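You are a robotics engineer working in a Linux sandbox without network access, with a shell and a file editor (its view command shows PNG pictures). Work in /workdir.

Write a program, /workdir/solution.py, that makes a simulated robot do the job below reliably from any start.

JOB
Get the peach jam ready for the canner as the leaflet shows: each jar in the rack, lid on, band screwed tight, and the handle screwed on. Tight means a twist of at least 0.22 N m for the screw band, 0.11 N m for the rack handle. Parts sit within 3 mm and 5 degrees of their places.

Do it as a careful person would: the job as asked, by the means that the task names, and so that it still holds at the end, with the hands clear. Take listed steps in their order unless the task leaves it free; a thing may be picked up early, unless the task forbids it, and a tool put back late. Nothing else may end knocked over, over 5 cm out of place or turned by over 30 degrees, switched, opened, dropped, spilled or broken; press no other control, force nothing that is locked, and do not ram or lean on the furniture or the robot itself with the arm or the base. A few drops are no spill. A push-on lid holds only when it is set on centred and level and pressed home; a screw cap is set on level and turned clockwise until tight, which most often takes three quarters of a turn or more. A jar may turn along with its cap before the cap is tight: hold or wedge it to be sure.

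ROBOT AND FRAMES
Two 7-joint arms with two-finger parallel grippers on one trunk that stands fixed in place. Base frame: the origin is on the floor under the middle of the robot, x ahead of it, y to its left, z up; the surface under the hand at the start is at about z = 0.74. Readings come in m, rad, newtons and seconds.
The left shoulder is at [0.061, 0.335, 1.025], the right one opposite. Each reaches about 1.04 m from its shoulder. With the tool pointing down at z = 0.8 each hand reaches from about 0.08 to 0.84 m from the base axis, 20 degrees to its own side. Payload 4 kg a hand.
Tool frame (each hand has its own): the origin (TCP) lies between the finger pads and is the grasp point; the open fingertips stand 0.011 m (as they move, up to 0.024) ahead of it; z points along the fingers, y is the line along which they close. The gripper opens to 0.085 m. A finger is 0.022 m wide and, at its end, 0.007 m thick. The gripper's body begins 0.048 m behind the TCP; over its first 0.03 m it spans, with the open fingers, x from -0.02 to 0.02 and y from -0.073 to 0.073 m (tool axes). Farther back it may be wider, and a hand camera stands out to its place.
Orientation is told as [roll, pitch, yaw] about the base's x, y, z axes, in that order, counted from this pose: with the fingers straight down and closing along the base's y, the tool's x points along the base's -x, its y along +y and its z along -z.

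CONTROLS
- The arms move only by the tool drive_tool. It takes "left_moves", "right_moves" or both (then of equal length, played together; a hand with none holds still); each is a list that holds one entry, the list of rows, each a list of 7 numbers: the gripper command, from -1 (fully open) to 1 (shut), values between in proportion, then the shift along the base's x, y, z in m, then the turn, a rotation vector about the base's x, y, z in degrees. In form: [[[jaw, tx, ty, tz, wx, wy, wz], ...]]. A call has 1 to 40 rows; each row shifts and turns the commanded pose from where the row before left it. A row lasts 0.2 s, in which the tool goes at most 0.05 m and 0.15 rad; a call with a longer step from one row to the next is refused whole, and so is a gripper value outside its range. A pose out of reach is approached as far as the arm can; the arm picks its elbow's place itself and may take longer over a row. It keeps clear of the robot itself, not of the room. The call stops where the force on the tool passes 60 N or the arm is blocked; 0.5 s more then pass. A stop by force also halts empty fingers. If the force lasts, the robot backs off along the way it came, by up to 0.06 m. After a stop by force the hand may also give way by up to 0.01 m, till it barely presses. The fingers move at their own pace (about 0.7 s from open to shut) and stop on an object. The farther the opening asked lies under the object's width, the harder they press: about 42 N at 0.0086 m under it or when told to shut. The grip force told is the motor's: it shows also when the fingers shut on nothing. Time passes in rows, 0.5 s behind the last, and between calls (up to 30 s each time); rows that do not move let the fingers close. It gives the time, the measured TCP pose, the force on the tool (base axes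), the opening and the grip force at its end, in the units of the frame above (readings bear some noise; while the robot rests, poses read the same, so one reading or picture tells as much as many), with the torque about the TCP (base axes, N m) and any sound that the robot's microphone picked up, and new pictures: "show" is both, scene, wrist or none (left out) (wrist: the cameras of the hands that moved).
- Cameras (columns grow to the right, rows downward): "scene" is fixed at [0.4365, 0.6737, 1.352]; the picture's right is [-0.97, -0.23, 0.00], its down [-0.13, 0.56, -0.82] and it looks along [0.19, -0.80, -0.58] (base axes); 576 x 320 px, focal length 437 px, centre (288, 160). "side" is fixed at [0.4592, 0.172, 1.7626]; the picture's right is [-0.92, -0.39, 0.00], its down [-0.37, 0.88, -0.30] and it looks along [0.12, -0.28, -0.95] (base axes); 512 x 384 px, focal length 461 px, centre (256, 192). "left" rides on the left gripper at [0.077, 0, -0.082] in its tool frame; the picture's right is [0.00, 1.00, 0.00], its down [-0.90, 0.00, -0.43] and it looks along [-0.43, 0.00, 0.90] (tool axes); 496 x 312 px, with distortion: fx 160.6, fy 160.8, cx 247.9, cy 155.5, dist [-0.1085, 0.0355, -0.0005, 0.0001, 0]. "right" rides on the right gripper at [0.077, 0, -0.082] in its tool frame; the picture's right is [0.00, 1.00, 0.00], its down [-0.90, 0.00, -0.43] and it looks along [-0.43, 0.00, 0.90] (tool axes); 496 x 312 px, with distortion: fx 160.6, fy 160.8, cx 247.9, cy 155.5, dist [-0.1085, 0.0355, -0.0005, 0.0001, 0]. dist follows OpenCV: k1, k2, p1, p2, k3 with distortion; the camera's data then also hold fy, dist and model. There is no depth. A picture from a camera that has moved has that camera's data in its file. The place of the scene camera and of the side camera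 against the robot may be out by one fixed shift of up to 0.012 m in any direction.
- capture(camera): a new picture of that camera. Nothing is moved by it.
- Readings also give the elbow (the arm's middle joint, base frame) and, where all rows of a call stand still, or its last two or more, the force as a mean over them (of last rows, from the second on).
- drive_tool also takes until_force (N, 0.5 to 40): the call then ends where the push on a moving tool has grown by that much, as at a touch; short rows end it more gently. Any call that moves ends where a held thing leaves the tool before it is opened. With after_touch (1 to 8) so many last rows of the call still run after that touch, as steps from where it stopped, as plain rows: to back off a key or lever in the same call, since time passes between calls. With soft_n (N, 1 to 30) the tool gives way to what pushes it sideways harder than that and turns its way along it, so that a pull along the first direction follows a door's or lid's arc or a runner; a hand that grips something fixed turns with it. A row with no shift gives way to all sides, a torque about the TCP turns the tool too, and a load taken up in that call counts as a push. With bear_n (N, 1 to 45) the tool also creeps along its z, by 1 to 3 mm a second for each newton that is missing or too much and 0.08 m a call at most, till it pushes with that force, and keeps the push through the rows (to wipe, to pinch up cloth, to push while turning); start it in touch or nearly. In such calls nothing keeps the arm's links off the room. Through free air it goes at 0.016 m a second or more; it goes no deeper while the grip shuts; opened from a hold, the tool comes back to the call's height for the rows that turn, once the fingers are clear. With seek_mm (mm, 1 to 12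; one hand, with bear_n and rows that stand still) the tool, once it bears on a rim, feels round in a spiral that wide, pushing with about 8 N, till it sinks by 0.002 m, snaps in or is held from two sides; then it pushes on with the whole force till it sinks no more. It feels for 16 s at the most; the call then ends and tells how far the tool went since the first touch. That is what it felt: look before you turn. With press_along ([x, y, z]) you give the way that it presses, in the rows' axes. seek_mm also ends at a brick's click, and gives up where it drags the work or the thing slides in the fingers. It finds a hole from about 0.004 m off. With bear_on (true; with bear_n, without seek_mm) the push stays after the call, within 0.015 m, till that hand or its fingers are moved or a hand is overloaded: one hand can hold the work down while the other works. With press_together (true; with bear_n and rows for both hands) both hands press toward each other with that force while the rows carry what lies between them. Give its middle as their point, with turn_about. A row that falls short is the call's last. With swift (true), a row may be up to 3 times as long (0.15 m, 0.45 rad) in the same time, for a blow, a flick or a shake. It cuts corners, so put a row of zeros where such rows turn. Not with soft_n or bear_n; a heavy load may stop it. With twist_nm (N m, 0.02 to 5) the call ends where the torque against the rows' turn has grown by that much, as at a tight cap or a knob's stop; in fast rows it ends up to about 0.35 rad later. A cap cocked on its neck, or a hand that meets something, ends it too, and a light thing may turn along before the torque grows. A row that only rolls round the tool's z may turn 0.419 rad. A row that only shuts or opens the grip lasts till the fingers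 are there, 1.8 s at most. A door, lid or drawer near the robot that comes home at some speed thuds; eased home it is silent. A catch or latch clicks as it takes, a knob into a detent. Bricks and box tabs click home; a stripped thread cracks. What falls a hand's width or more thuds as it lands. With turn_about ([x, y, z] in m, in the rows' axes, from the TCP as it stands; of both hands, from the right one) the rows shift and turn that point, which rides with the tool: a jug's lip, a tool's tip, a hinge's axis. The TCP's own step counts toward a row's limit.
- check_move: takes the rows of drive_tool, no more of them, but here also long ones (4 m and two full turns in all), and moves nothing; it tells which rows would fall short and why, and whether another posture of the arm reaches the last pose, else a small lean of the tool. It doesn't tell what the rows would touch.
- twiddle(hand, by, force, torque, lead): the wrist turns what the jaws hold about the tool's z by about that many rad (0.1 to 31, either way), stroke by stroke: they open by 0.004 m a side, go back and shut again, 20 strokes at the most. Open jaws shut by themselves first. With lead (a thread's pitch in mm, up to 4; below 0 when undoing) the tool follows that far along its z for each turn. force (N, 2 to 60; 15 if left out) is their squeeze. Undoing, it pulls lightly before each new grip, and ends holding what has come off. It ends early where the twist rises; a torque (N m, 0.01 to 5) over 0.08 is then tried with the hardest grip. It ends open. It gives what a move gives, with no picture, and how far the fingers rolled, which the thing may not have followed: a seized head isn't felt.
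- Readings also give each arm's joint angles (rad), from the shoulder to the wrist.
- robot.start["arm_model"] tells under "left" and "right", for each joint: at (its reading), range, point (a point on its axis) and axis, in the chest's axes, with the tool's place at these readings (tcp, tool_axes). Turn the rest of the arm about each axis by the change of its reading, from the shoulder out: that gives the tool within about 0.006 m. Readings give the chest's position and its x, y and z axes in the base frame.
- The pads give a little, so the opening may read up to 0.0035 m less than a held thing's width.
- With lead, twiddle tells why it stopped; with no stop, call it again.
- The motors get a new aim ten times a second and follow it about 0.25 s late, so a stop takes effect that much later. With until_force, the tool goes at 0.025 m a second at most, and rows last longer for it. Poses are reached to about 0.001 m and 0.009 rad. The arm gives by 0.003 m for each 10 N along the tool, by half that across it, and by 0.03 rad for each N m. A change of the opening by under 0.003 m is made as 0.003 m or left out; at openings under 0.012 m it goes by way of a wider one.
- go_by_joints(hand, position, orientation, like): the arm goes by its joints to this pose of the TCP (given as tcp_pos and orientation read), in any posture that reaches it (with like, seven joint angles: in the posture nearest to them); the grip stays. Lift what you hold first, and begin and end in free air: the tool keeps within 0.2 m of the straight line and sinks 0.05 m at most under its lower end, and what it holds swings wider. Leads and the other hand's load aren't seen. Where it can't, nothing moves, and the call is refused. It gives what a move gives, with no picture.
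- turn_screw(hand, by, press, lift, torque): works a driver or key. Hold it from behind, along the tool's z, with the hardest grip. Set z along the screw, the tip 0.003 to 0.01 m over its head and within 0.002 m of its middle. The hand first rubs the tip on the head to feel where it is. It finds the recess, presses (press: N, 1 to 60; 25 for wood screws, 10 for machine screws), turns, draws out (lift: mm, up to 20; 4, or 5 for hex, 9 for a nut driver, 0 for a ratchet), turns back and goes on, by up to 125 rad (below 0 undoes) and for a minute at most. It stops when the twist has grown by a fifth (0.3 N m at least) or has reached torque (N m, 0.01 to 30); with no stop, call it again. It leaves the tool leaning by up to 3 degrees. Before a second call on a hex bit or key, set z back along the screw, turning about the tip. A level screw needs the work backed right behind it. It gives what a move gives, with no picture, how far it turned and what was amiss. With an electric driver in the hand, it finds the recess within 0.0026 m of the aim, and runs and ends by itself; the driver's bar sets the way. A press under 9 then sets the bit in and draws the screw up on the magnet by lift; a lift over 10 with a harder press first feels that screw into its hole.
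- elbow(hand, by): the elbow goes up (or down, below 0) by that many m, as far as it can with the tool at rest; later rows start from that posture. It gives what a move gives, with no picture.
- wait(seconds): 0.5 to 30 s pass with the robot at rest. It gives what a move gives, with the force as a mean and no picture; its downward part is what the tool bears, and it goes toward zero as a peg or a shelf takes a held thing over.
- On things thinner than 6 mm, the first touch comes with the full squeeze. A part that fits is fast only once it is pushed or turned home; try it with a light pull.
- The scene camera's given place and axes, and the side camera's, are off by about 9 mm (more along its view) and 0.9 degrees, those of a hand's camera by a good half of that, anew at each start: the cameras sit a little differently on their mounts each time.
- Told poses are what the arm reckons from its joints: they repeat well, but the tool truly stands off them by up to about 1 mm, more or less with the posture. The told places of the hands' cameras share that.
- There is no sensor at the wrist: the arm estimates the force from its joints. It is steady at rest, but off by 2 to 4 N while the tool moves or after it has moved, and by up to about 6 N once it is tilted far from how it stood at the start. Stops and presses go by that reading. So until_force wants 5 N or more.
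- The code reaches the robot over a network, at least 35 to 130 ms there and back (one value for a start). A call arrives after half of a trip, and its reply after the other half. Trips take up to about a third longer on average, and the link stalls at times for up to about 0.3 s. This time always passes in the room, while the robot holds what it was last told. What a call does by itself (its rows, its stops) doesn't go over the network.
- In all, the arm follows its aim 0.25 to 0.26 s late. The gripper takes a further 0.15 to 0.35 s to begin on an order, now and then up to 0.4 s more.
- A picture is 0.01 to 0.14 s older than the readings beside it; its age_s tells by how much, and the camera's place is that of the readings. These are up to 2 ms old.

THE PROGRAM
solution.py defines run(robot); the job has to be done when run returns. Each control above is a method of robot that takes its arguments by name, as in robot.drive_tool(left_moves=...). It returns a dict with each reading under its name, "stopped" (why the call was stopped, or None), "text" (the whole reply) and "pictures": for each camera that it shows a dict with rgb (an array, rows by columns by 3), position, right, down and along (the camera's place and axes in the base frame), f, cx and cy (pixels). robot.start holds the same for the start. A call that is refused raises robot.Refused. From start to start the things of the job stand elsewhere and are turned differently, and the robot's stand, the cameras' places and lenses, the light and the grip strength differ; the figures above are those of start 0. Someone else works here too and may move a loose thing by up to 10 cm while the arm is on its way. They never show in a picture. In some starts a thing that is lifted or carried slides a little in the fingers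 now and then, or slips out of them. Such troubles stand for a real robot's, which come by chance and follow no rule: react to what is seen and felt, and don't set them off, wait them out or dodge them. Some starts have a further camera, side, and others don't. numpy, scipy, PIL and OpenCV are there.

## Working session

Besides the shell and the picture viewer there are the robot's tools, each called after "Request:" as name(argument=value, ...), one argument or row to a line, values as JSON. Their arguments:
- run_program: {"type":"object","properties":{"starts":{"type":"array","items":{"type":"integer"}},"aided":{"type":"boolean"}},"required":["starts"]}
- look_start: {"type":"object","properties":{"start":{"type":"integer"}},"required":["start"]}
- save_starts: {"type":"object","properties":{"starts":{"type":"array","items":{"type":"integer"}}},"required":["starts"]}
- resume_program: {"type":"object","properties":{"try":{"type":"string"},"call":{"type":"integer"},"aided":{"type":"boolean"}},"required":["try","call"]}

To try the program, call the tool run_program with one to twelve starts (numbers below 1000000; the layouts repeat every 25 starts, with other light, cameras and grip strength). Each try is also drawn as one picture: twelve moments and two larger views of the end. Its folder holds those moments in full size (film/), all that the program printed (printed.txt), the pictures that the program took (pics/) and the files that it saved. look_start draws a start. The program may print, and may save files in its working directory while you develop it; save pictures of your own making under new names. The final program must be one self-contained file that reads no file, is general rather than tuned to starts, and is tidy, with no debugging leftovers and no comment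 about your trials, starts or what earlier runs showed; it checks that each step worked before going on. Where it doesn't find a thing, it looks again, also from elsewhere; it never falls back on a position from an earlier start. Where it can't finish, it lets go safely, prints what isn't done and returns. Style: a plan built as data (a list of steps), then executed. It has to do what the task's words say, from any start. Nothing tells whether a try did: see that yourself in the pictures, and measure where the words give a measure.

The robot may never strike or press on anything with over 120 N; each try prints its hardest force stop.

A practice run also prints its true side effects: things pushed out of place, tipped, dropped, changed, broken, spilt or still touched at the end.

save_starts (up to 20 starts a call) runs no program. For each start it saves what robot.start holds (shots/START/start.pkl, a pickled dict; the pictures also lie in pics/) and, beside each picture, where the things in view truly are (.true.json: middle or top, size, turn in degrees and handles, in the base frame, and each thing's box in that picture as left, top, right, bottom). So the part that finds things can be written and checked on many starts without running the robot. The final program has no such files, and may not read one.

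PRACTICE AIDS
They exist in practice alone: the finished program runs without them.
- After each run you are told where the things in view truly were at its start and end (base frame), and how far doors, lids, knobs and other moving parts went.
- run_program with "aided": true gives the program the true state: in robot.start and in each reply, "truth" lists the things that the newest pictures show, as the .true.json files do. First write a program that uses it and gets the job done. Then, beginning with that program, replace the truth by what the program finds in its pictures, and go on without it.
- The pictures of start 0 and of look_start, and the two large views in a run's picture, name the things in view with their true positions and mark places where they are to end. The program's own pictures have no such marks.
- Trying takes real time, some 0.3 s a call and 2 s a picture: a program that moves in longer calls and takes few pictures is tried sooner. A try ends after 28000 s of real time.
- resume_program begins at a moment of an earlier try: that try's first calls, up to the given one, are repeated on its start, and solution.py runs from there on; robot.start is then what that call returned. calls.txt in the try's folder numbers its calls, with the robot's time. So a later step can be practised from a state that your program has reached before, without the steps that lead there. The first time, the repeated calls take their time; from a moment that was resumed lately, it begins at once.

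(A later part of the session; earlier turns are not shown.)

```bash
cd /workdir && cat src/32_parts.py
```

```text
# ---------------------------------------------------------------------------
# Seeing the board and the leaflet
# ---------------------------------------------------------------------------

def square_outline(half, yaw):
    """Points on the sides of a level square round the origin, and the outward normals there."""
    steps = np.linspace(-0.92, 0.92, 40)[:, None] * half
    sides = [yaw + 90.0 * k for k in range(4)]
    return (np.vstack([half * heading(side) + steps * heading(side + 90.0) for side in sides]),
            np.repeat([heading(side) for side in sides], len(steps), axis=0))


def see_board(view):
    """The likeliest place of the board in a picture from above, by its square rim; and how plainly it shows."""
    plan = Plan(view, view.middle(BOARD_RIM), 0.2 + Board.HALF, 0.0025)
    grain = plan.grain(0.003)
    support, centre, yaw = plan.best((yaw, plan.support(grain, *square_outline(Board.HALF, yaw)))
                                     for yaw in np.arange(-45.0, 45.0, 2.5))[0]

    def outline(_, x):
        points, normals = square_outline(Board.HALF + x[3], yaw + x[2])
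        return centre + [x[0], x[1], 0.0] + points, np.cross(UP, normals)

    x, fit = snap([view], outline, np.array([0.005, 0.005, 2.0, 0.001]), (2.0, 1.5))
    colours, clear = view.sample(centre + square_outline(0.11, yaw)[0][None])
    wooden = (warmth(colours[clear]) > 0.28).sum() > 0.8 * clear.sum()
    return Board(centre + [x[0], x[1], 0.0], yaw + x[2]), (support + fit) / 2 * wooden


def find_board(views):
    board, plainness = max(map(see_board, views), key=lambda sighting: sighting[1])
    find_board.last = plainness
    return board if plainness > 0.72 else None


def find_leaflet(views, rack):
    """The leaflet behind the rack, by its lower edge: a long line with wood before it and paper behind; or None."""
    paper = 0.0
    for view in views:
        plan = Plan(view, at_height(rack.centre + [0.15, 0.0, 0.0], TABLE), 0.15 + LEAFLET_HALF, 0.003)
        white = (warmth(plan.rgb) < 0.28) & (plan.rgb.mean(axis=2) > 0.7 * np.median(view.rgb))
        paper = paper + np.where(white, 1.0, -1.0) * plan.clear
    steps = np.linspace(-LEAFLET_HALF, LEAFLET_HALF, 140)[:, None]
    depths = np.array([-0.012, -0.008, -0.003, 0.003, 0.006, 0.009])

    def score(facing):
        offsets = np.vstack([depth * heading(facing) + steps * heading(facing + 90.0) for depth in depths])
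        return correlate(np.sign(paper), plan.stencil(offsets, np.repeat(np.sign(depths), len(steps))))

    support, middle, facing = plan.best((facing, score(facing)) for facing in np.arange(-30.0, 31.0, 1.0))[0]
    find_leaflet.last = support, middle, facing
    return leaflet_solid(middle, facing) if support > 0.5 else None


# ---------------------------------------------------------------------------
# Seeing round parts that stand upright
# ---------------------------------------------------------------------------

# The circles that show on each kind, as (radius, height over the foot, degrees of arc round the far side).
RIMS = {JAR: ((0.0215, 0.0535, 360.0),),
        LID: ((0.0256, 0.003, 360.0),),
        BAND: ((0.0208, 0.014, 360.0), (0.0275, 0.0135, 220.0)),
        HANDLE: ((0.0155, 0.111, 360.0),)}
GOOD_FIT = 0.45


def rim_outline(view, part, swell=0.0):
    """Points on the circles that show on a part, and the tangents there."""
    away = unit(np.cross(part.axis, np.cross(part.foot - view.place, part.axis)))
    points, tangents = [], []
    for radius, height, arc in RIMS[part.kind]:
        angles = np.radians(np.arange(2.5 - arc / 2, arc / 2, 5.0))[:, None]
        out = np.cos(angles) * away + np.sin(angles) * np.cross(part.axis, away)
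        points.append(part.along(height) + (radius + swell) * out)
        tangents.append(np.cross(part.axis, out))
    return np.vstack(points), np.vstack(tangents)


def rim_peaks(view, kind, foot, reach, least):
    """Upright parts that may stand within reach of a foot and level with it, each with its support."""
    middle = foot + UP * RIMS[kind][0][1]
    pixel = min(np.linalg.norm(middle - view.place) / view.lens[0], 0.0018)
    plan = Plan(view, middle, reach + 0.032, max(0.5 * pixel, reach / 250.0))
    out = spokes(UP, 180)
    score = plan.support(plan.grain(0.8 * pixel), np.vstack([radius * out for radius, _, _ in RIMS[kind]]),
                         np.vstack([out for _ in RIMS[kind]]))
    return [(Part(kind, at_height(place, foot[2])), support)
            for place, support in plan.peaks(score, least, 0.004) if apart(place, foot) < reach]


def fit_upright(view, part):
    """An upright part of known height, fitted to the edges near it; and how well it fits."""
    def moved(x):
        return Part(part.kind, part.foot + [x[0], x[1], 0.0], part.axis)

    x, fit = snap([view], lambda _, x: rim_outline(view, moved(x), x[2]), np.array([0.005, 0.005, 0.0001]), (1.5, 1.2))
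    return moved(x), fit


def fit_free(view, part, sway):
    """A part of unknown height that may have tipped about the fingers' line, fitted to the edges near it."""
    def moved(x):
        axis = Rotation.from_rotvec(view.pose.axes[:, 1] * x[3], degrees=True).apply(part.axis)
        return Part(part.kind, part.top + x[:3] - axis * part.kind.height, axis)

    x, fit = snap([view], lambda _, x: rim_outline(view, moved(x)), np.array([0.005, 0.005, 0.005, sway]), (2.0, 1.5, 1.2))
    return moved(x), fit


def looks_like(view, part):
    """Whether the part is in clear view, with the colours of its kind inside, on and round its rim."""
    radius, height, _ = RIMS[part.kind][0]
    tones = []
    for shares, least in (((0.2, 0.45, 0.7), 0.95), ((1.1, 1.2), 0.7), ((1.55, 1.7), 0.4)):
        colours, clear = view.sample(np.array([part.along(height) + radius * share * spokes(UP, 32) for share in shares]))
        if clear.mean() < least:
            return False
        tones.append((np.median(warmth(colours[clear])), np.median(colours[clear])))
    (inner_warmth, inner_light), (rim_warmth, rim_light), (outer_warmth, outer_light) = tones
    jam = inner_warmth > 0.85 and inner_light > 30.0
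    bare = inner_warmth < 0.3 and outer_warmth > inner_warmth + 0.12
    return {JAR: jam,
            LID: bare and inner_light > 0.65 * outer_light,
            HANDLE: bare and inner_light < 0.75 * outer_light,
            BAND: not jam and not bare and (rim_warmth > 0.5 or rim_light > 1.2 * inner_light)}[part.kind]


def see_upright(view, scene, around, reach):
    """The loose parts that stand within reach of a place, each with how plainly it shows."""
    sightings = []
    for kind, level in ((JAR, TRAY_FLOOR), (LID, PEG_TOP - 0.006), (BAND, TRAY_FLOOR), (HANDLE, TRAY_FLOOR)):
        height = RIMS[kind][0][1]
        if view.place[2] < level + height + 0.06:
            continue
        for part, support in rim_peaks(view, kind, at_height(around, level), reach, 0.5)[:16]:
            rest = scene.rest_for(kind, part.foot)
            part.foot = at_height(view.onto(part.along(height), rest + height), rest)
            if scene.is_open_table(part.foot) and angle_between(view.place - part.top, UP) < 55.0:
                part, fit = fit_upright(view, part)
                if support + fit > 1.15 and looks_like(view, part):
                    sightings.append((part, (support + fit) / 2))
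    return sightings


def take_stock(sightings, scene):
    """Add the plainest of the sightings to the scene, as far as parts are missing there."""
    for part, _ in sorted(sightings, key=lambda sighting: -sighting[1]):
        if scene.missing(part.kind) > 0 and not scene.loose_near(part):
            scene.loose.append(part); part.q = _


def measure(view, part, within=0.004):
    """A part that should be about here, as the picture shows it; or None."""
    guesses = [part] + [guess for guess, _ in rim_peaks(view, part.kind, part.foot, within, 0.35)]
    seen, fit = max((fit_upright(view, guess) for guess in guesses),
                    key=lambda entry: entry[1] - 20.0 * apart(entry[0].foot, part.foot))
    measure.fit = fit
    return seen if fit > GOOD_FIT and apart(seen.foot, part.foot) < within else None


def measure_freely(view, part):
    """A part near the fingers that may also be higher or lower than thought, or tipped; or None."""
    steady, steady_fit = fit_upright(view, part)
    guesses = [steady]
    if steady_fit < 0.6:
        for rise in (0.0, -0.005, 0.005, -0.01):
            guesses += [guess for guess, _ in rim_peaks(view, part.kind, part.foot + UP * rise, 0.015, 0.3)[:2]]
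    free, fit = max((fit_free(view, guess, 5.0) for guess in guesses), key=lambda entry: entry[1])
    measure_freely.last = steady_fit, fit, free.foot - steady.foot, angle_between(free.axis, steady.axis)
    if steady_fit > max(fit - 0.08, GOOD_FIT):
        return steady
    return free if fit > GOOD_FIT else None


# ---------------------------------------------------------------------------
# Seeing the handle
# ---------------------------------------------------------------------------

KNOB_MIDDLE = 0.105


def handle_outline(view, handle):
    """Points on the handle's outline and the tangents there: the sides of its pieces, and the rims of both ends."""
    points, tangents = [], []
    for radius, low, high in HANDLE.profile:
        sight = handle.along((low + high) / 2) - view.place
        side = unit(np.cross(handle.axis, sight))
        heights = np.arange(low + 0.003, high - 0.002, 0.002)[:, None]
        for sign in (-1.0, 1.0):
            points.append(handle.along(heights) + sign * radius * side)
            tangents.append(np.tile(handle.axis, (len(heights), 1)))
        if radius > 0.008:
            onward = np.cross(side, handle.axis) * np.sign(-sight @ handle.axis)
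            angles = np.radians(np.arange(-80.0, 81.0, 10.0))[:, None]
            for height, sign in ((low, -1.0), (high, 1.0)):
                out = sign * np.cos(angles) * onward + np.sin(angles) * side
                points.append(handle.along(height) + (radius - 0.0005) * out)
                tangents.append(np.cross(handle.axis, out))
    return np.vstack(points), np.vstack(tangents)


def shifted_handle(handle, shift, turn):
    """The handle after a shift and a turn about the place where the fingers take it."""
    axis = Rotation.from_rotvec(turn, degrees=True).apply(handle.axis)
    return Part(HANDLE, handle.along(HANDLE.grip_height) + shift - axis * HANDLE.grip_height, axis)


def fit_handle(views, handle, shifts, turns, length=HANDLE.height):
    """The handle, fitted to the edges along so much of its length; and how well it fits.

    The shifts and turns are the ways in which it may be off, each as long as is to be expected.
    """
    def moved(x):
        return shifted_handle(handle, x[:len(shifts)] @ shifts, x[len(shifts):] @ turns)

    def counted(view):
        points = handle_outline(view, handle)[0]
        heights, rays, knob = (points - handle.foot) @ handle.axis, points - view.place, handle.along(KNOB_MIDDLE) - view.place
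        hidden = (np.linalg.norm(np.cross(unit(rays), knob), axis=1) < 0.018) & (heights < KNOB_MIDDLE - 0.01)
        return (heights < length + 0.001) & ~hidden

    shown = {view: counted(view) for view in views}
    x, fit = snap(views, lambda view, x: [table[shown[view]] for table in handle_outline(view, moved(x))],
                  np.ones(len(shifts) + len(turns)), (3.0, 2.0, 1.5))
    return moved(x), fit


def measure_handle(views, handle, rise=0.0005, tip=0.5):
    """The handle that lies or stands about here, and how well it fits; it may be higher by rise and tipped by tip."""
    return fit_handle(views, handle, np.diag([0.005, 0.005, rise]), np.diag([tip, tip, 3.0]))


def measure_held_handle(view, handle):
    """The handle in the fingers, by its socket: it may have tipped about their line or slid along its shaft; or None."""
    hinge = view.pose.axes[:, 1]
    shifts = np.array([0.0005 * hinge, 0.0003 * np.cross(hinge, handle.axis), 0.0015 * handle.axis])
    fits = []
    for turn in np.arange(-15.0, 15.1, 2.5):
        guess = shifted_handle(handle, 0.0, hinge * turn)
        seen, fit = fit_handle([view], guess, shifts, 5.0 * hinge[None], length=0.025)
        fits.append((fit - 0.01 * angle_between(seen.axis, handle.axis), seen))
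    fit, seen = max(fits, key=lambda entry: entry[0])
    measure_held_handle.last = [round(f[0], 2) for f in fits]
    return seen if fit > GOOD_FIT else None


def shaft_support(view, handle):
    """The share of the shaft that shows as a strip of bare metal."""
    heights = np.linspace(0.004, 0.088, 22)[:, None]
    side = unit(np.cross(handle.axis, handle.foot - view.place))
    colours, clear = view.sample(np.array([handle.along(heights) + offset * side for offset in (0.0, -0.01, 0.01)]))
    middle, *sides = warmth(colours)
    return float((np.clip((np.minimum(*sides) - middle) / 0.12, 0.0, 1.0) * (middle > -0.2) * clear.all(axis=0)).mean())


def see_lying_handle(view, scene, around, reach):
    """Where the handle may lie within reach of a place, by its black knob and bare shaft; with how plainly it shows."""
    plan = Plan(view, at_height(around, TABLE + 0.016), reach + 0.03, 0.002)
    grey = plan.rgb.mean(axis=2)
    black = (grey < 0.7 * np.median(grey[plan.clear])) & (np.abs(warmth(plan.rgb) - 0.05) < 0.25) & plan.clear
    axes = [unit(heading(angle) + UP * 0.06) for angle in range(0, 360, 2)]
    sightings = []
    for spot, _ in plan.peaks(plan.blurred(black, 0.006) - plan.blurred(black, 0.02), 0.2, 0.008)[:16]:
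        if scene.is_open_table(spot, margin=0.0):
            knob = view.onto(spot, scene.floor_at(spot) + 0.016)
            guess = max((Part(HANDLE, knob - axis * KNOB_MIDDLE, axis) for axis in axes),
                        key=lambda guess: shaft_support(view, guess))
            if shaft_support(view, guess) > 0.4:
                handle, fit = measure_handle([view], guess)
                if fit > GOOD_FIT and shaft_support(view, handle) > 0.65:
                    sightings.append((handle, fit + 0.3 * shaft_support(view, handle)))
    return sightings


def see_loose(view, scene, around, reach):
    return see_upright(view, scene, around, reach) + see_lying_handle(view, scene, around, reach)
```

```bash
cd /workdir && cat src/50_steps.py src/60_run.py dev/devtools.py dev/devhooks.py dev/lib.py dev/data.py
```

```text
# ---------------------------------------------------------------------------
# The steps of the job
# ---------------------------------------------------------------------------

TILTS = (0.0, -9.0, -17.0, -24.0, -30.0, -36.0)
EASY_REACH = 0.63
RACK_PULL = 0.04
THREAD_PITCH = 0.005
BAND_TWIST = 0.38
HOLD_HEIGHT = RACK_FLOOR + 0.0415


class Job(Bench):

    # -- Getting to know the table --

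    def find_rack(self):
        for spot, arm in product(SURVEY_SPOTS, (self.left, self.right)):
            self.scene.rack = find_rack(self.overview(arm, (spot[0] + 0.08, spot[1] - 0.16)))
            if self.scene.rack:
                return
        raise Trouble("the rack is not to be seen")

    def calibrate(self, side):
        """Learn how the hand's camera sits on its mount, from pictures of the rack's holes."""
        arm = self.use(getattr(self, side))
        views = [self.look_from(arm, looking_at(self.scene.rack.centre, yaw * arm.sign, tilt, distance, aside))
                 for yaw, tilt, distance, aside in CALIBRATION_VIEWS]
        arm.mount, self.scene.rack = fit_mount(views, self.scene.rack)

    def survey(self, side):
        arm = getattr(self, side)
        for spot in SURVEY_SPOTS[:2]:
            take_stock(self.overview(arm, spot), self.scene)

    def draw_rack(self):
        """Draw a far rack a little nearer by its boss, so that both hands get round it."""
        rack = self.scene.rack
        pull = min(rack.centre[0] - EASY_REACH, RACK_PULL)
        if pull < 0.008:
            return
        boss = Part(BOSS, rack.centre)
        for arm, tilt in product(self.arms_for(rack.centre), TILTS):
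            pose = self.pick_pose(arm, boss, tilt, least=0.002)
            if pose:
                break
        else:
            raise Trouble("no hand gets at the rack's boss")
        self.use(arm).opening = BOSS.opening
        self.travel(arm, pose.raised(LOOK_HEIGHT))
        self.see_rack(self.look(arm))
        pose = pose.shifted(self.scene.rack.centre - boss.foot)
        self.close_on(arm, boss, pose)
        arm.follow(between(arm.pose, pose.shifted(np.array([-pull, 0.0, 0.0005])), shift=0.008))
        arm.grip(BOSS.opening)
        self.scene.move_rack(Rack(self.scene.rack.centre - [pull, 0.0, 0.0], self.scene.rack.yaw))
        arm.go(arm.pose.raised(LOOK_HEIGHT))
        self.see_rack(self.look(arm))

    def see_rack(self, view):
        rack = track_rack(view, self.scene.rack)
        if rack is None:
            raise Trouble("the rack is not where it was")
        self.scene.move_rack(rack)

    # -- Jars, lids and bands --

    def pick_pose(self, arm, part, tilt, least=0.003):
        """The best pose with this tilt in which the fingers stand round an upright part; or None."""
        kind, scene = part.kind, self.scene
        floor = RACK_FLOOR if apart(part.foot, scene.rack.centre) < Rack.RADIUS + kind.width else TABLE
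        floor = max(floor, BOARD_FLOOR if scene.board and scene.board.covers(part.foot) else TABLE)
        corner = FINGER_HALF_WIDTH * np.sin(np.radians(abs(tilt)))
        tips = at_height(part.foot, max(part.foot[2] + kind.grip_height, floor + 0.0018 + corner))
        poses = [Pose.putting([0.0, 0.0, tips_ahead(kind.width)], tips, yaw, tilt) for yaw in arm.yaws]
        return self.best_pose(arm, poses, kind.opening, scene.solids(but=[part]), arm.pose.yaw, least)

    def place_pose(self, arm, held, slot, near_yaw, least=0.003):
        """The best pose that sets a held part in its place; or None."""
        stack = self.scene.stacks[slot]
        place = at_height(stack[-1].foot if stack else self.scene.rack.ring(slot), held.kind.seat)
        poses = [held.upright_at(place, yaw) for yaw in arm.yaws]
        solids = self.scene.solids(but=stack)
        return self.best_pose(arm, poses, held.kind.opening, solids, near_yaw, least)

    def plan_fetch(self, parts, slot):
        """An arm, one of the parts and a grasp of it, with which the part can also be set in its place."""
        for least, part in product((0.004, 0.0015), parts):
            for arm, tilt in product(self.arms_for(part.foot), TILTS):
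                pose = self.pick_pose(arm, part, tilt, least)
                if pose and self.place_pose(arm, part.in_tool(pose), slot, pose.yaw, least):
                    return arm, part, pose
        raise Trouble(f"no hand can bring a {parts[0].kind.name} to its place")

    def close_on(self, arm, part, pose):
        """Lower the open fingers round a part and shut them."""
        arm.go_exactly(pose.raised(part.top[2] + 0.012 - part.foot[2] - max(part.kind.grip_height, 0.0)))
        if arm.feel(pose, pace=0.004) > 0.002:
            raise Trouble(f"the fingers met something on their way round the {part.kind.name}")
        if part.kind is not BOSS:
            seen = measure(self.look(arm), part)
            if seen is None or apart(seen.foot, part.foot) > 0.004:
                raise Trouble(f"the {part.kind.name} is not between the fingers")
            part.foot = seen.foot
        arm.grip(part.kind.width - part.kind.squeeze)
        if not arm.holds(part.kind.width):
            raise Trouble(f"the fingers did not close on the {part.kind.name}")

    def pick(self, kind, slot):
        parts = sorted(self.scene.parts(kind), key=lambda part: part.foot[0])
        if not parts:
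            raise Trouble(f"no {kind.name} is to be seen")
        for _ in range(3):
            arm, part, pose = self.plan_fetch(parts, slot)
            self.use(arm).opening = kind.opening
            self.travel(arm, pose.raised(LOOK_HEIGHT))
            seen = locate(self.look(arm), part, self.scene)
            if seen is None:
                raise Trouble(f"the {kind.name} is not where it was")
            shift, part.foot, parts = seen.foot - part.foot, seen.foot, [part]
            if np.linalg.norm(shift) < 0.003:
                break
        else:
            raise Trouble(f"the {kind.name} does not stay where it is")
        self.close_on(arm, part, pose.shifted(shift))
        arm.load = part.in_tool(arm.pose)
        arm.load.foot[1] = 0.0
        self.scene.loose.remove(part)
        if kind is LID and part.foot[2] > PEG_TOP - 0.003:
            self.scene.pegs.append(Cylinder.standing(part.foot, 0.013, TABLE, PEG_TOP))
        arm.go(arm.pose.raised(0.035))
        return arm

    def see_load(self, arm, view):
        held = measure_held(view, arm.load)
        if held is None:
            raise Trouble(f"the {arm.load.kind.name} has shifted in the fingers")
        arm.load = held

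    def set_down(self, arm, slot):
        kind, stack = arm.load.kind, self.scene.stacks[slot]
        rim = stack[-1].top[2] if stack else RING_TOP
        pose = self.place_pose(arm, arm.load, slot, arm.pose.yaw, least=0.001)
        if pose is None:
            raise Trouble(f"there is no room to set the {kind.name} down")
        view = self.look_from(arm, pose.shifted(0.065 * heading(pose.yaw)).raised(JAR_TOP + 0.025 - kind.seat))
        self.see_load(arm, view)
        if stack:
            under = measure(view, stack[-1])
            if under is None:
                raise Trouble(f"the {stack[-1].kind.name} is not in its place")
            for part in stack:
                part.foot = at_height(under.foot, part.foot[2])
        else:
            self.see_rack(view)
        place = at_height(stack[-1].foot if stack else self.scene.rack.ring(slot), kind.seat)
        over = rim + 0.008 - kind.seat
        self.travel(arm, arm.load.upright_at(place, pose.yaw).raised(over))
        self.see_load(arm, self.look(arm))
        pose = arm.load.upright_at(place, pose.yaw)
        arm.go_exactly(pose.raised(over))
        short = arm.feel(pose, beyond=0.005, force=5.0, pace=0.002)
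        if not arm.holds(kind.width):
            raise Trouble(f"the {kind.name} has slipped from the {arm.side} hand")
        if short > 0.003:
            raise Trouble(f"the {kind.name} does not go down into its place")
        part = Part(kind, at_height(arm.pose.to_base(arm.load.foot), kind.seat))
        arm.load = None
        arm.grip(kind.opening)
        stack.append(part)
        arm.go(arm.pose.raised(LOOK_HEIGHT))
        seen = measure(self.look(arm), part)
        if seen is None or apart(seen.foot, place) > 0.003:
            raise Trouble(f"the {kind.name} does not sit in its place")
        part.foot = seen.foot

    def put(self, kind, slot):
        self.set_down(self.pick(kind, slot), slot)

    # -- Screwing the bands on --

    @staticmethod
    def band_grasp(band, yaw, tilt):
        corner = FINGER_HALF_WIDTH * np.sin(np.radians(abs(tilt)))
        return Pose.putting([0.0, 0.0, tips_ahead(BAND.width)], band.along(BAND.grip_height + corner), yaw, tilt)

    def plan_strokes(self, slot):
        """The arm, tilt and yaws of the longest stroke that turns this band."""
        stack = self.scene.stacks[slot]
        low = Part(BAND, at_height(stack[-1].foot, BAND.seat - 0.007))
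        solids = self.scene.solids(but=stack)
        options = []
        for arm, tilt in product((self.left, self.right), TILTS[:4]):
            run = []
            for yaw in sorted(arm.yaws, reverse=True):
                pose = self.band_grasp(low, yaw, tilt)
                free = arm.reaches(pose.raised(0.02)) and clearance(pose, BAND.opening, solids) > 0.004
                run = [*run, yaw] if free else []
                if len(run) > 3:
                    middle = abs(abs(np.mean(run)) - 170.0)
                    options.append((min(len(run), 20) + tilt / 6.0 - middle / 100.0, arm, tilt, run[0], run[min(len(run), 20) - 1]))
        if not options:
            raise Trouble("no hand can turn the band")
        return max(options, key=lambda option: option[0])[1:]

    def run_down(self, slot):
        """Turn the band down its thread, pressing on it so that the jar stays still, until it sinks no more."""
        band = self.scene.stacks[slot][-1]
        arm, tilt, first, last = self.plan_strokes(slot)
        self.use(arm).opening = BAND.opening
        seen = measure(self.look_from(arm, self.band_grasp(band, (first + last) / 2, tilt).raised(LOOK_HEIGHT)), band)
        if seen is None:
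            raise Trouble("the band is not on its jar")
        band.foot = seen.foot
        self.travel(arm, self.band_grasp(band, first, tilt).raised(0.025))
        if arm.feel(self.band_grasp(band, first, tilt)) > 0.002:
            raise Trouble("the fingers met something on their way round the band")
        stroke, turned = first - last, 0.0
        while True:
            arm.grip(BAND.width - BAND.squeeze)
            if not arm.holds(BAND.width):
                raise Trouble("the fingers did not close on the band")
            start, count = arm.pose, int(np.ceil(stroke / ROW_TURN))
            press = dict(bear_n=8.0, press_along=[0.0, 0.0, -1.0])
            arm.drive(arm.rows([start] * 4), **press)
            height = arm.pose.point[2]
            stopped = arm.drive(arm.rows([start.turned(-stroke * k / count, band.foot) for k in range(count + 1)]), **press)
            sunk = height - arm.pose.point[2]
            log('   stroke', stroke, round(sunk * 1000, 2), round(start.point[2], 4), round(height, 4), stopped, arm.read('wrist_force'), dev_state(self, arm, band))
            arm.grip(BAND.opening)
            if stopped:
                raise Trouble(f"turning the band was stopped: {stopped}")
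            turned += stroke
            band.foot[2] = max(band.foot[2] - sunk, BAND.seat - 0.007)
            if turned > 900.0 or turned > 500.0 and sunk < 0.6 * THREAD_PITCH * stroke / 360.0:
                break
            arm.go(*[self.band_grasp(band, yaw, tilt) for yaw in np.linspace(last, first, count + 1)[1:].tolist()])
            arm.go_exactly(self.band_grasp(band, first, tilt))
        arm.go(arm.pose.raised(0.04))
        if band.foot[2] > BAND.seat - 0.004:
            raise Trouble("the band does not go down its thread")

    def plan_tightening(self, slot):
        """An arm and its pose to hold the jar from the side, and the other one's yaw and tilt to turn the band."""
        stack = self.scene.stacks[slot]
        band = stack[-1]
        solids = [solid for solid in self.scene.solids(but=stack) if apart(solid.centre, band.foot) < 0.3 + solid.extent]
        solids.append(Box(at_height(band.foot, TABLE), np.array([0.5, 0.5, 0.011]), np.eye(3)))
        solids.remove(min(solids[:-1], key=lambda solid: apart(solid.centre, band.foot)))
        holds = []
        for holder, side, tilt in product((self.left, self.right), range(42, 139, 6), (44.0, 48.0, 52.0, 56.0)):
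            place = at_height(band.foot, HOLD_HEIGHT) + 0.001 * heading(side * holder.sign)
            hold = Pose.putting([-FINGER_HALF_WIDTH, 0.0, tips_ahead(JAR.width)], place, (side + 180.0) * holder.sign, tilt)
            if holder.reaches(hold, hold.backed(0.05)):
                holds.append((clearance(hold, 0.066, solids, 0.008), holder, hold))
        best = (0.001, None)
        for hold_room, holder, hold in sorted(holds, key=lambda entry: -entry[0]):
            if hold_room <= best[0]:
                break
            turner, around = self.other(holder), solids + hand_solids(hold, JAR.width)
            for aside, tilt in product((0.0, -10.0, 10.0, -20.0, 20.0), (30.0, 36.0, 24.0, 42.0)):
                yaw = turner.winding_for(hold.yaw + 180.0 + aside)
                ends = [self.band_grasp(band, yaw + end, tilt) for end in (8.0, -8.0)]
                if turner.reaches(*ends, ends[0].backed(0.05)):
                    room = min(clearance(end, 0.066, around, hold_room) for end in ends)
                    if room > best[0]:
                        best = (room, (holder, hold, ends[0]))
        if best[1] is None:
            raise Trouble("the two hands have no room round the jar")
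        log('   tighten plan', round(best[0] * 1000, 1), best[1][0].side, best[1][1].angles, best[1][2].angles)
        return best[1]

    def tighten(self, slot):
        """One hand holds the jar and feels the twist, while the other one turns the band."""
        band = self.scene.stacks[slot][-1]
        holder, hold, grasp = self.plan_tightening(slot)
        turner = self.other(holder)
        holder.opening = turner.opening = 0.066
        self.travel(self.use(holder), hold.backed(0.05))
        holder.go_exactly(hold.backed(0.035))
        if holder.feel(hold, pace=0.004) > 0.002:
            raise Trouble("the fingers met something on their way round the jar")
        holder.grip(0.0)
        show(holder, '   hold')
        if not holder.holds(JAR.width):
            raise Trouble("the fingers did not close on the jar")
        self.travel(turner, grasp.backed(0.05))
        turner.go_exactly(grasp.backed(0.022))
        if turner.feel(grasp, pace=0.004) > 0.002:
            raise Trouble("the fingers met something on their way round the band")
        tight = False
        for _ in range(12):
            turner.grip(0.0)
            if not turner.holds(BAND.width):
                raise Trouble("the fingers did not close on the band")
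            tight = self.twist(turner, holder, band.foot)
            turner.grip(0.066)
            if tight:
                break
            turner.go_exactly(grasp)
        turner.go(turner.pose.backed(0.05))
        holder.grip(0.066)
        holder.go(holder.pose.backed(0.05))
        if not tight:
            raise Trouble("the band does not get tight")

    def twist(self, turner, holder, centre):
        """One short stroke, step by step. Tells whether the holding hand has felt the full twist."""
        pose = turner.pose
        turner.drive(turner.rows([pose] * 3))
        slack, twist, turned = holder.twist_about(centre), 0.0, 0.0
        trace = []
        while turned < 16.0 and twist < BAND_TWIST:
            step = 4.0 if twist < 0.1 else 2.0
            after = pose.turned(-step, centre)
            turner.drive(turner.rows([pose, after, after, after]))
            pose, turned, twist = after, turned + step, slack - holder.twist_about(centre)
            trace.append(round(twist, 2))
        log('   twist', round(slack, 2), trace, dev_state(self, turner, Part(BAND, centre)))
        return twist >= BAND_TWIST


def run(robot):
    job = Job(robot)
    plan = [(job.unfold, job.left), (job.unfold, job.right), (job.find_rack,), (job.calibrate, "left"), (job.survey, "left"), (job.calibrate, "right"), (job.survey, "right"), (job.draw_rack,)]
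    for step, *arguments in plan:
        dev_step(job, step, arguments)
    rack = job.scene.rack
    slots = sorted(range(4), key=lambda slot: -rack.ring(slot)[0])
    plan = [(job.put, kind, slot) for kind in (JAR, LID) for slot in slots]
    for slot in slots:
        plan += [(job.put, BAND, slot), (job.run_down, slot)]
    plan += [(job.tighten, slot) for slot in sorted(slots, key=lambda slot: rack.ring(slot)[1])]
    for step, *arguments in plan:
        dev_step(job, step, arguments)
    job.rest(job.left); job.rest(job.right)


# ---- development only ----
import pickle, builtins
np.set_printoptions(precision=4, suppress=True, linewidth=200)
_out = open('out.txt', 'w')
def log(*a):
    _out.write(' '.join(str(b) for b in a) + '\n'); _out.flush()
LOG = []
def show(arm, tag=''):
    p = arm.pose; L = arm.link.readings
    log(tag, arm.side, 't', L['time_s'], p.point, p.angles.round(1), 'F', arm.read('wrist_force'), 'T', arm.read('torque'), 'w', arm.width, L[arm.side + '_finger_force'], str(L['stopped'] or '')[:70])
def say(rep):
    log('   |', [l for l in rep['text'].split('\n') if not l.startswith(('left_', 'right_', 'chest', 'time_s'))])
def snap(link, cam, tag=''):
    rep = link.call('capture', camera=cam)
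    LOG.append(dict(cam=cam, tag=tag, pic=rep['pictures'][cam], truth=rep.get('truth'), read={k: v for k, v in link.readings.items() if k not in ('pictures', 'text', 'truth', 'arm_model')}))
    pickle.dump(LOG, open('log.pkl', 'wb'))
    return rep
def truth(link, name, cam='side'):
    T = link.call('capture', camera=cam)['truth']
    return [(t['centre'], t['yaw'], t['tilt']) for t in T if name in t['name']]


# ---- development hooks ----
import sys, time, traceback
_look = Bench.look
def _dev_look(self, arm):
    rep = self.link.call('capture', camera=arm.side)
    pic = rep['pictures'][arm.side]
    view = View(pic, arm.pose, arm.width, arm.mount, arm.load)
    view.truth = rep.get('truth') or []
    f = sys._getframe(1); tags = []
    while f and len(tags) < 3: tags.append(f.f_code.co_name); f = f.f_back
    pk = lambda p: None if p is None else (p.kind.name, p.foot.copy(), p.axis.copy())
    with open('views.pkl', 'ab') as out:
        pickle.dump(dict(side=arm.side, tag='<'.join(tags), step=STEP[0], pic={**pic, 'rgb': cv2.imencode('.png', pic['rgb'])[1]}, pose=(view.pose.point, *view.pose.angles.tolist()), width=arm.width,
                         mount=arm.mount, load=pk(arm.load), truth=view.truth, t=self.link.readings['time_s'], call=CALLS[0]), out)
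    return view
Bench.look = _dev_look
STEP = ['']; CALLS = [0]
_call = Link.call
def _dev_call(self, control, **a):
    rep = _call(self, control, **a); CALLS[0] += 1
    for l in rep['text'].split('\n'):
        if any(w in l for w in ('sound', 'thud', 'crack', 'click', 'short', 'left the', 'leaves', 'blocked')): log('   !', CALLS[0], l[:170])
    return rep
Link.call = _dev_call
def dev_state(job, arm, part):
    T = job.link.call('capture', camera=arm.side).get('truth') or []
    g = lambda n: min([t for t in T if n in t['name']] or [dict(centre=[0, 0, 0], yaw=0, tilt=0)], key=lambda t: apart(t['centre'], part.foot))
    b, j = g('screw band'), g('jam jar')
    return b['centre'], b['tilt'], 'jar', j['yaw'], 'rel', (b['yaw'] - j['yaw']) % 360
def dev_step(job, step, arguments):
    STEP[0] = step.__name__ + ' ' + ' '.join(getattr(a, 'name', getattr(a, 'side', str(a))) for a in arguments)
    log('==', STEP[0], 'call', CALLS[0], 't', job.link.readings['time_s'], 'cpu', round(time.process_time()), job.left.read('joint angles').round(1), job.right.read('joint angles').round(1))
    try:
        step(*arguments)
    except Trouble as trouble:
        log('TROUBLE', trouble, [(f.name, f.lineno) for f in traceback.extract_tb(trouble.__traceback__)][1:])
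        for arm in (job.left, job.right): show(arm); log('     j', arm.read('joint angles'))
        raise SystemExit
import glob, time
from data import *
for _f in sorted(glob.glob('/workdir/src/[1-3]*.py')): exec(compile(open(_f).read(), _f, 'exec'))
def log(*a): print(*a)
KINDS={k.name:k for k in (JAR,LID,BAND,HANDLE)}
NAMES = {'jar': 'jam jar', 'lid': 'flat canning lid', 'band': 'screw band','handle':'rack handle','rack':'canning rack','board':'board'}
def things(d,n): return [t for t in d['truth'] if NAMES[n] in t['name']]
def tpart(kind,t): return Part(kind, np.array(t['centre'])-UP*kind.height/2)
try: MOUNTS=pickle.load(open('/workdir/dev/mounts.pkl','rb'))
except Exception: MOUNTS={}
def held(d): return d['load'] and Part(KINDS[d['load'][0]],d['load'][1].copy(),d['load'][2].copy())
def mk(d,mount=None):
    if mount is None: mount=MOUNTS.get((d['run'],d['side']), d['mount'])
    return View(pic(d),Pose(*d['pose']),d['width'],mount)
def overlay(v,parts,centre=None,half=45,k=4,colors=((0,255,0),(255,0,0),(0,128,255),(255,0,255))):
    c=v.project(parts[0].top if centre is None else centre).round().astype(int)
    im=cv2.warpAffine(v.rgb,np.array([[k,0,-(c[0]-half)*k],[0,k,-(c[1]-half)*k]],float),(2*half*k,)*2,flags=cv2.INTER_CUBIC).clip(0,255).astype(np.uint8)
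    for p,col in zip(parts,colors):
        for u in v.project(rim_outline(v,p)[0] if p.kind in RIMS else p.points()): cv2.circle(im,tuple(((u-c+half)*k).round().astype(int).tolist()),1,col,-1)
    return im
import pickle, glob, numpy as np, cv2, os
np.set_printoptions(precision=4, suppress=True, linewidth=200)
def load(run):
    out=[]
    with open(glob.glob(f'/workdir/runs/{run}*/views.pkl')[0],'rb') as f:
        while True:
            try: d=pickle.load(f)
            except EOFError: break
            d['run']=run; d['i']=len(out); out.append(d)
    return out
def pic(d): return {**d['pic'],'rgb':cv2.imdecode(d['pic']['rgb'],1)}
def save(name,ims,cols=3):
    h=max(i.shape[0] for i in ims);w=max(i.shape[1] for i in ims)
    rows=(len(ims)+cols-1)//cols
    M=np.zeros((rows*h,cols*w,3),np.uint8)
    for k,i in enumerate(ims):
        if i.ndim==2: i=np.dstack([i]*3)
        M[(k//cols)*h:(k//cols)*h+i.shape[0],(k%cols)*w:(k%cols)*w+i.shape[1]]=np.clip(i,0,255)
    cv2.imwrite('/workdir/v/'+name+'.png',M[...,::-1])
RUNS=['022_start10','023_start1/','023_start2/','023_start7','023_start13','023_start20','023_start22']
RUNS=[r.rstrip('/') for r in RUNS]
def load(run):
    out=[]
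    with open(f'/workdir/runs/{run}/views.pkl','rb') as f:
        while True:
            try: d=pickle.load(f)
            except EOFError: break
            d['run']=run; d['i']=len(out); out.append(d)
    return out
```

```bash
cd /workdir && cat dev/t8.py dev/t10.py dev/h3.py dev/h4.py; ls runs | tail -30; tail -40 runs/022_start10/out.txt; ls start0/pics shots/0
```

```text
from lib import *
import sys
def scene_for(r,D):
    sc=Scene(); T=things(D[0],'rack')[0]; sc.rack=Rack(at_height(T['centre'],RACK_FLOOR),wrapped(T['yaw'],90))
    S=[d for d in D if 'survey' in d['tag']][:4]; V=[mk(d) for d in S]
    sc.leaflet=find_leaflet(V,sc.rack); sc.board=find_board(V)
    return sc,S,V
if __name__=='__main__':
  for r in sys.argv[1:] or RUNS:
    D=load(r); t0=time.time(); sc,S,V=scene_for(r,D)
    print(r,'leaflet',round(find_leaflet.last[0],2),find_leaflet.last[1]-sc.rack.centre,find_leaflet.last[2],'board',round(find_board.last,2))
    A=[]
    for d,v in zip(S,V):
        ps=see_loose(v,sc,v.middle(TABLE),0.32); A+=ps
        def desc(p,q):
            e=min([apart(t['centre'],p.along(p.kind.height/2)) for e in S for t in things(e,p.kind.name)] or [9])
            return '%s%.0f(%.2f)'%(p.kind.name[0],e*1e3,q) + ('' if e<0.01 else str(p.foot))
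        print('     ',d['i'],' '.join(sorted(desc(*x) for x in ps)))
    take_stock(A,sc); print('  =>',' '.join(sorted(desc(p,p.q) for p in sc.loose)),len(sc.loose),'t',round(time.time()-t0,1))
from lib import *
np.set_printoptions(precision=2)
GOOD=['022_start10','023_start7','023_start13','023_start20','023_start22']
acc={}
for r in GOOD:
    D=load(r)
    for d in D:
        if not d['load']: continue
        v=mk(d); kind=KINDS[d['load'][0]]; exp=held(d).in_base(v.pose)
        seen=measure_freely(v,exp); L=measure_freely.last
        st='off' if d['tag'].startswith('look_from') else 'low'
        e=(seen.foot-exp.foot)@v.pose.axes*1e3 if seen else [99]*3
        acc.setdefault((kind.name,st),[]).append([*e,L[0],L[1],*(L[2]@v.pose.axes*1e3),L[3]])
        if seen is None or np.abs(e).max()>2: print('held',r,d['i'],kind.name,e,L)
        if st=='off':
            v.hide([exp]); T=things(d,'rack')[0]; rk=Rack(at_height(T['centre'],RACK_FLOOR),wrapped(T['yaw'],90))
            f,H,_=fit_rack(v,rk); row=[len(H),*(f.centre-rk.centre)[:2]*1e3,f.yaw-rk.yaw]
            if kind is not JAR:
                slot=int(d['step'].split()[-1]); k2=JAR if kind is LID else LID
                p=min([tpart(k2,t) for t in things(d,k2.name)],key=lambda p:apart(p.foot,rk.ring(slot)))
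                m=measure(v,p); row+=[*((m.foot-p.foot-(f.ring(slot)-rk.ring(slot)))[:2]*1e3 if m else [99,99]),measure.fit]
            acc.setdefault((kind.name,'rack'),[]).append(row)
for k,a in sorted(acc.items()):
    a=np.array(a); print(k,len(a),'\n   mean',a.mean(0),'sd',a.std(0),'\n   min',a.min(0),'max',a.max(0))
# handle
for r in RUNS:
    D=load(r); H=[d for d in D if 'handle_looks' in d['tag']]
    if not H: continue
    from t8 import scene_for
    sc,S,V=scene_for(r,D); A=sum([see_loose(v,sc,v.middle(TABLE),0.32) for v in V],[]); take_stock(A,sc); h=sc.parts(HANDLE)[0]
    T=things(H[0],'handle')[0]
    for sub in([0],[1],[2],[1,2]):
        g,f=measure_handle([mk(H[i]) for i in sub],h,0.004,3.0)
        print(r,sub,(g.along(0.057)-T['centre'])*1e3,round(g.lean,1),T['tilt'],round(bearing(g.axis),1),round(f,2))
def run(robot):
    link=Link(robot); R=Arm(link,'right'); L=Arm(link,'left'); R.opening=0.05
    rack=np.array([0.594,0.116,0.749])
    R.go(Pose(np.array([0.45,-0.3,1.0]),-7,0))
    L.opening=0.05
    g=Pose(at_height(rack,0.884),180,0)
    L.go(g.raised_to(0.95)); snap(link,'left','knob'); L.go(g); L.settle(g); show(L,'at'); snap(link,'left','knob0')
    def st(): 
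        T=link.call('capture',camera='left')['truth']
        log('    ',[(t['centre'],t['yaw'],t['tilt']) for t in T if 'handle' in t['name'] or 'canning rack' in t['name']])
    st()
    for i in range(8):
        rep=link.call('twiddle',hand='left',by=3.0,force=15,torque=0.2,lead=1.5); say(rep); show(L,'tw'); st()
def run(robot):
    link=Link(robot); R=Arm(link,'right'); L=Arm(link,'left'); L.opening=0.047
    p=L.pose; g=Pose(np.array([0.594,0.116,0.883]),p.yaw+180,0)
    L.go(g); L.settle(g); L.grip(0); show(L,'grip')
    def st(): 
        T=link.call('capture',camera='left')['truth']
        return [t['yaw'] for t in T if 'handle' in t['name'] or 'canning rack' in t['name']]
    for f,n in((2,14),(9,6),(18,9)):
      for i in range(n):
        rep=link.call('drive_tool',left_moves=[[[1,0,0,0,0,0,-2]]*2+[[1,0,0,0,0,0,0]]*4],bear_n=f)
        s=st()
        log(f,'%.1f'%L.pose.yaw,L.read('torque')[2],L.read('wrist_force'),L.pose.point[2],s,wrapped(s[1]-s[0]),[l for l in rep['text'].split('\n') if 'sound' in l or 'crack' in l])
003_start1
004_start3
005_start3
006_start3
007_start3
008_start3
009_start3
010_start3
011_start3
012_start3
013_start3
014_start3
015_start3
016_start3
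017_start3
018_start3
019_start3
020_start10
021_start10
022_start10
023_start1
023_start13
023_start2
023_start20
023_start22
023_start7
== unfold left call 0 t 0.0 cpu 0 [ 2.4 -0.8  1.4  1.5  0.8  1.7  2.3] [-0.   0.3 -0.7  1.5  0.2  1.4  2.5]
== unfold right call 2 t 9.1 cpu 1 [-0.3  0.4  0.   1.7 -0.   1.1  0.5] [-0.   0.3 -0.7  1.5  0.2  1.4  2.5]
== find_rack  call 4 t 16.4 cpu 1 [-0.3  0.4  0.   1.7 -0.   1.1  0.5] [-0.4  0.4  0.   1.7 -0.   1.1  0.5]
== calibrate left call 6 t 19.4 cpu 1 [ 0.4  0.5  0.   1.5  0.1  0.9 -0.5] [-0.4  0.4  0.   1.7  0.   1.1  0.5]
== survey left call 16 t 34.0 cpu 1 [ 1.   0.7  0.8  2.  -0.5  0.2 -0.3] [-0.4  0.4  0.   1.7  0.   1.1  0.5]
== calibrate right call 20 t 38.6 cpu 1 [ 0.6  0.6  0.7  1.6 -0.6  0.7  0.3] [-0.4  0.4  0.   1.7  0.   1.1  0.5]
== survey right call 31 t 58.5 cpu 1 [ 0.2  0.4  0.8  1.7 -0.3  1.1  0.9] [ 1.1  1.3  0.6  0.5  0.   1.3 -1.3]
== draw_rack  call 35 t 64.8 cpu 1 [ 0.2  0.4  0.8  1.7 -0.3  1.1  0.9] [ 0.4  0.5  0.4  1.6 -0.2  0.6 -0. ]
== put jar 3 call 47 t 82.7 cpu 1 [ 0.5  1.   0.6  1.1 -0.5  1.2  0.1] [-0.1  0.4  0.3  1.7 -0.1  1.1  0.7]
== put jar 0 call 68 t 109.5 cpu 2 [ 0.5  1.1  0.6  0.7 -0.6  1.5 -0.1] [-0.1  0.4  0.3  1.7 -0.1  1.1  0.7]
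   SLID jar [-0.001  -0.0008 -0.0009] tool [-0.0007  0.0011  0.0009] tilt 0
== put jar 2 call 88 t 133.9 cpu 2 [ 0.4  1.   0.5  0.9 -0.5  1.3  0.4] [-0.1  0.4  0.3  1.7 -0.1  1.1  0.7]
== put jar 1 call 108 t 159.0 cpu 3 [ 0.6  0.9  0.5  1.1 -0.4  1.2  0.3] [-0.1  0.4  0.3  1.7 -0.1  1.1  0.7]
== put lid 3 call 126 t 182.2 cpu 3 [ 0.5  0.8  0.5  1.3 -0.4  1.1  0.4] [-0.1  0.4  0.3  1.7 -0.1  1.1  0.7]
== put lid 0 call 144 t 205.1 cpu 4 [ 0.1  0.4  0.7  1.7 -0.3  1.1  0.8] [ 0.6  1.2  0.1  0.4 -0.1  1.3 -0.1]
== put lid 2 call 162 t 225.2 cpu 4 [ 0.1  0.4  0.7  1.7 -0.3  1.1  0.8] [ 0.8  1.1  0.2  0.7 -0.1  0.8 -0.2]
== put lid 1 call 180 t 245.2 cpu 5 [ 0.1  0.4  0.7  1.7 -0.3  1.1  0.8] [ 0.7  1.   0.1  0.7 -0.1  1.3 -0.1]
== put band 3 call 195 t 263.1 cpu 5 [ 0.1  0.4  0.7  1.7 -0.3  1.1  0.8] [ 0.8  1.1  0.2  0.6 -0.1  1.2 -0.2]
== run_down 3 call 212 t 285.9 cpu 6 [ 0.1  0.4  0.7  1.7 -0.3  1.1  0.8] [ 0.7  1.   0.2  0.8 -0.2  0.9 -0. ]
   stroke 190.0 4.1 0.8284 0.8281 None [-1.6 -3.6  7.6] ([0.713, 0.128, 0.811], 0, 'jar', -91.0, 'rel', 105.0)
   stroke 190.0 2.5 0.8247 0.8246 None [-1.6 -2.7  8.4] ([0.714, 0.129, 0.809], 0, 'jar', -99.0, 'rel', 283.0)
   stroke 190.0 5.2 0.8216 0.8214 None [-3.6 -2.3  8.7] ([0.714, 0.129, 0.807], 0, 'jar', -117.0, 'rel', 112.0)
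   stroke 190.0 1.4 0.8215 0.8215 None [-1.9 -1.3  9. ] ([0.714, 0.129, 0.807], 0, 'jar', 53.0, 'rel', 112.0)
== put band 0 call 247 t 369.6 cpu 6 [ 0.3  1.1  0.1  0.7 -0.1  1.4  0.6] [-0.1  0.4  0.3  1.7 -0.1  1.1  0.7]
== run_down 0 call 265 t 394.9 cpu 7 [-0.2  0.4  0.3  1.7 -0.1  1.1  0.6] [ 0.8  1.1  0.3  0.7 -0.4  0.9  0.1]
   stroke 190.0 4.2 0.8285 0.8284 None [ 0.5 -0.4  7.6] ([0.705, 0.212, 0.811], 0, 'jar', -111.0, 'rel', 104.0)
   stroke 190.0 2.4 0.8245 0.8241 None [-0.7 -0.4  7.6] ([0.705, 0.212, 0.809], 0, 'jar', -112.0, 'rel', 276.0)
   stroke 190.0 3.7 0.8221 0.8216 None [-2.6 -2.2  6.5] ([0.705, 0.212, 0.807], 0, 'jar', -137.0, 'rel', 111.0)
   stroke 190.0 2.2 0.8216 0.8207 None [-1.4 -1.4  9.2] ([0.705, 0.212, 0.807], 0, 'jar', 32.0, 'rel', 111.0)
   stroke 190.0 5.6 0.8216 0.8208 None [ 0.  -4.   6.4] ([0.705, 0.213, 0.807], 0, 'jar', -149.0, 'rel', 110.0)
== put band 2 call 311 t 498.1 cpu 7 [ 0.1  1.  -0.1  0.9  0.1  1.3  0.6] [ 0.1  0.4  0.6  1.7 -0.2  1.1  0.8]
TROUBLE the fingers met something on their way round the band [('put', 889), ('pick', 836), ('close_on', 810)]
 left t 511.3 [0.4702 0.4796 0.9601] [169.8  -0.   -0.4] F [-1.4 -1.7 -1.9] T [ 0.29 -0.14  0.22] w 0.0713 0.1 stopped in row 2 (right hand): the force on the tool changed by as muc
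     j [-0.342  0.382  0.01   1.67   0.002  1.086  0.527]
 right t 511.3 [ 0.7505 -0.1073  0.7757] [-150.3   -9.2    0.5] F [ 0.9 -1.1 -1.1] T [0.18 0.24 0.02] w 0.0713 0.0 stopped in row 2 (right hand): the force on the tool changed by as muc
     j [ 0.417  1.159  0.356  0.805 -0.403  1.07   0.396]
shots/0:
pics
start.pkl

start0/pics:
000_left.json
000_left.png
000_right.json
000_right.png
000_scene.json
000_scene.png
000_side.json
000_side.png
```

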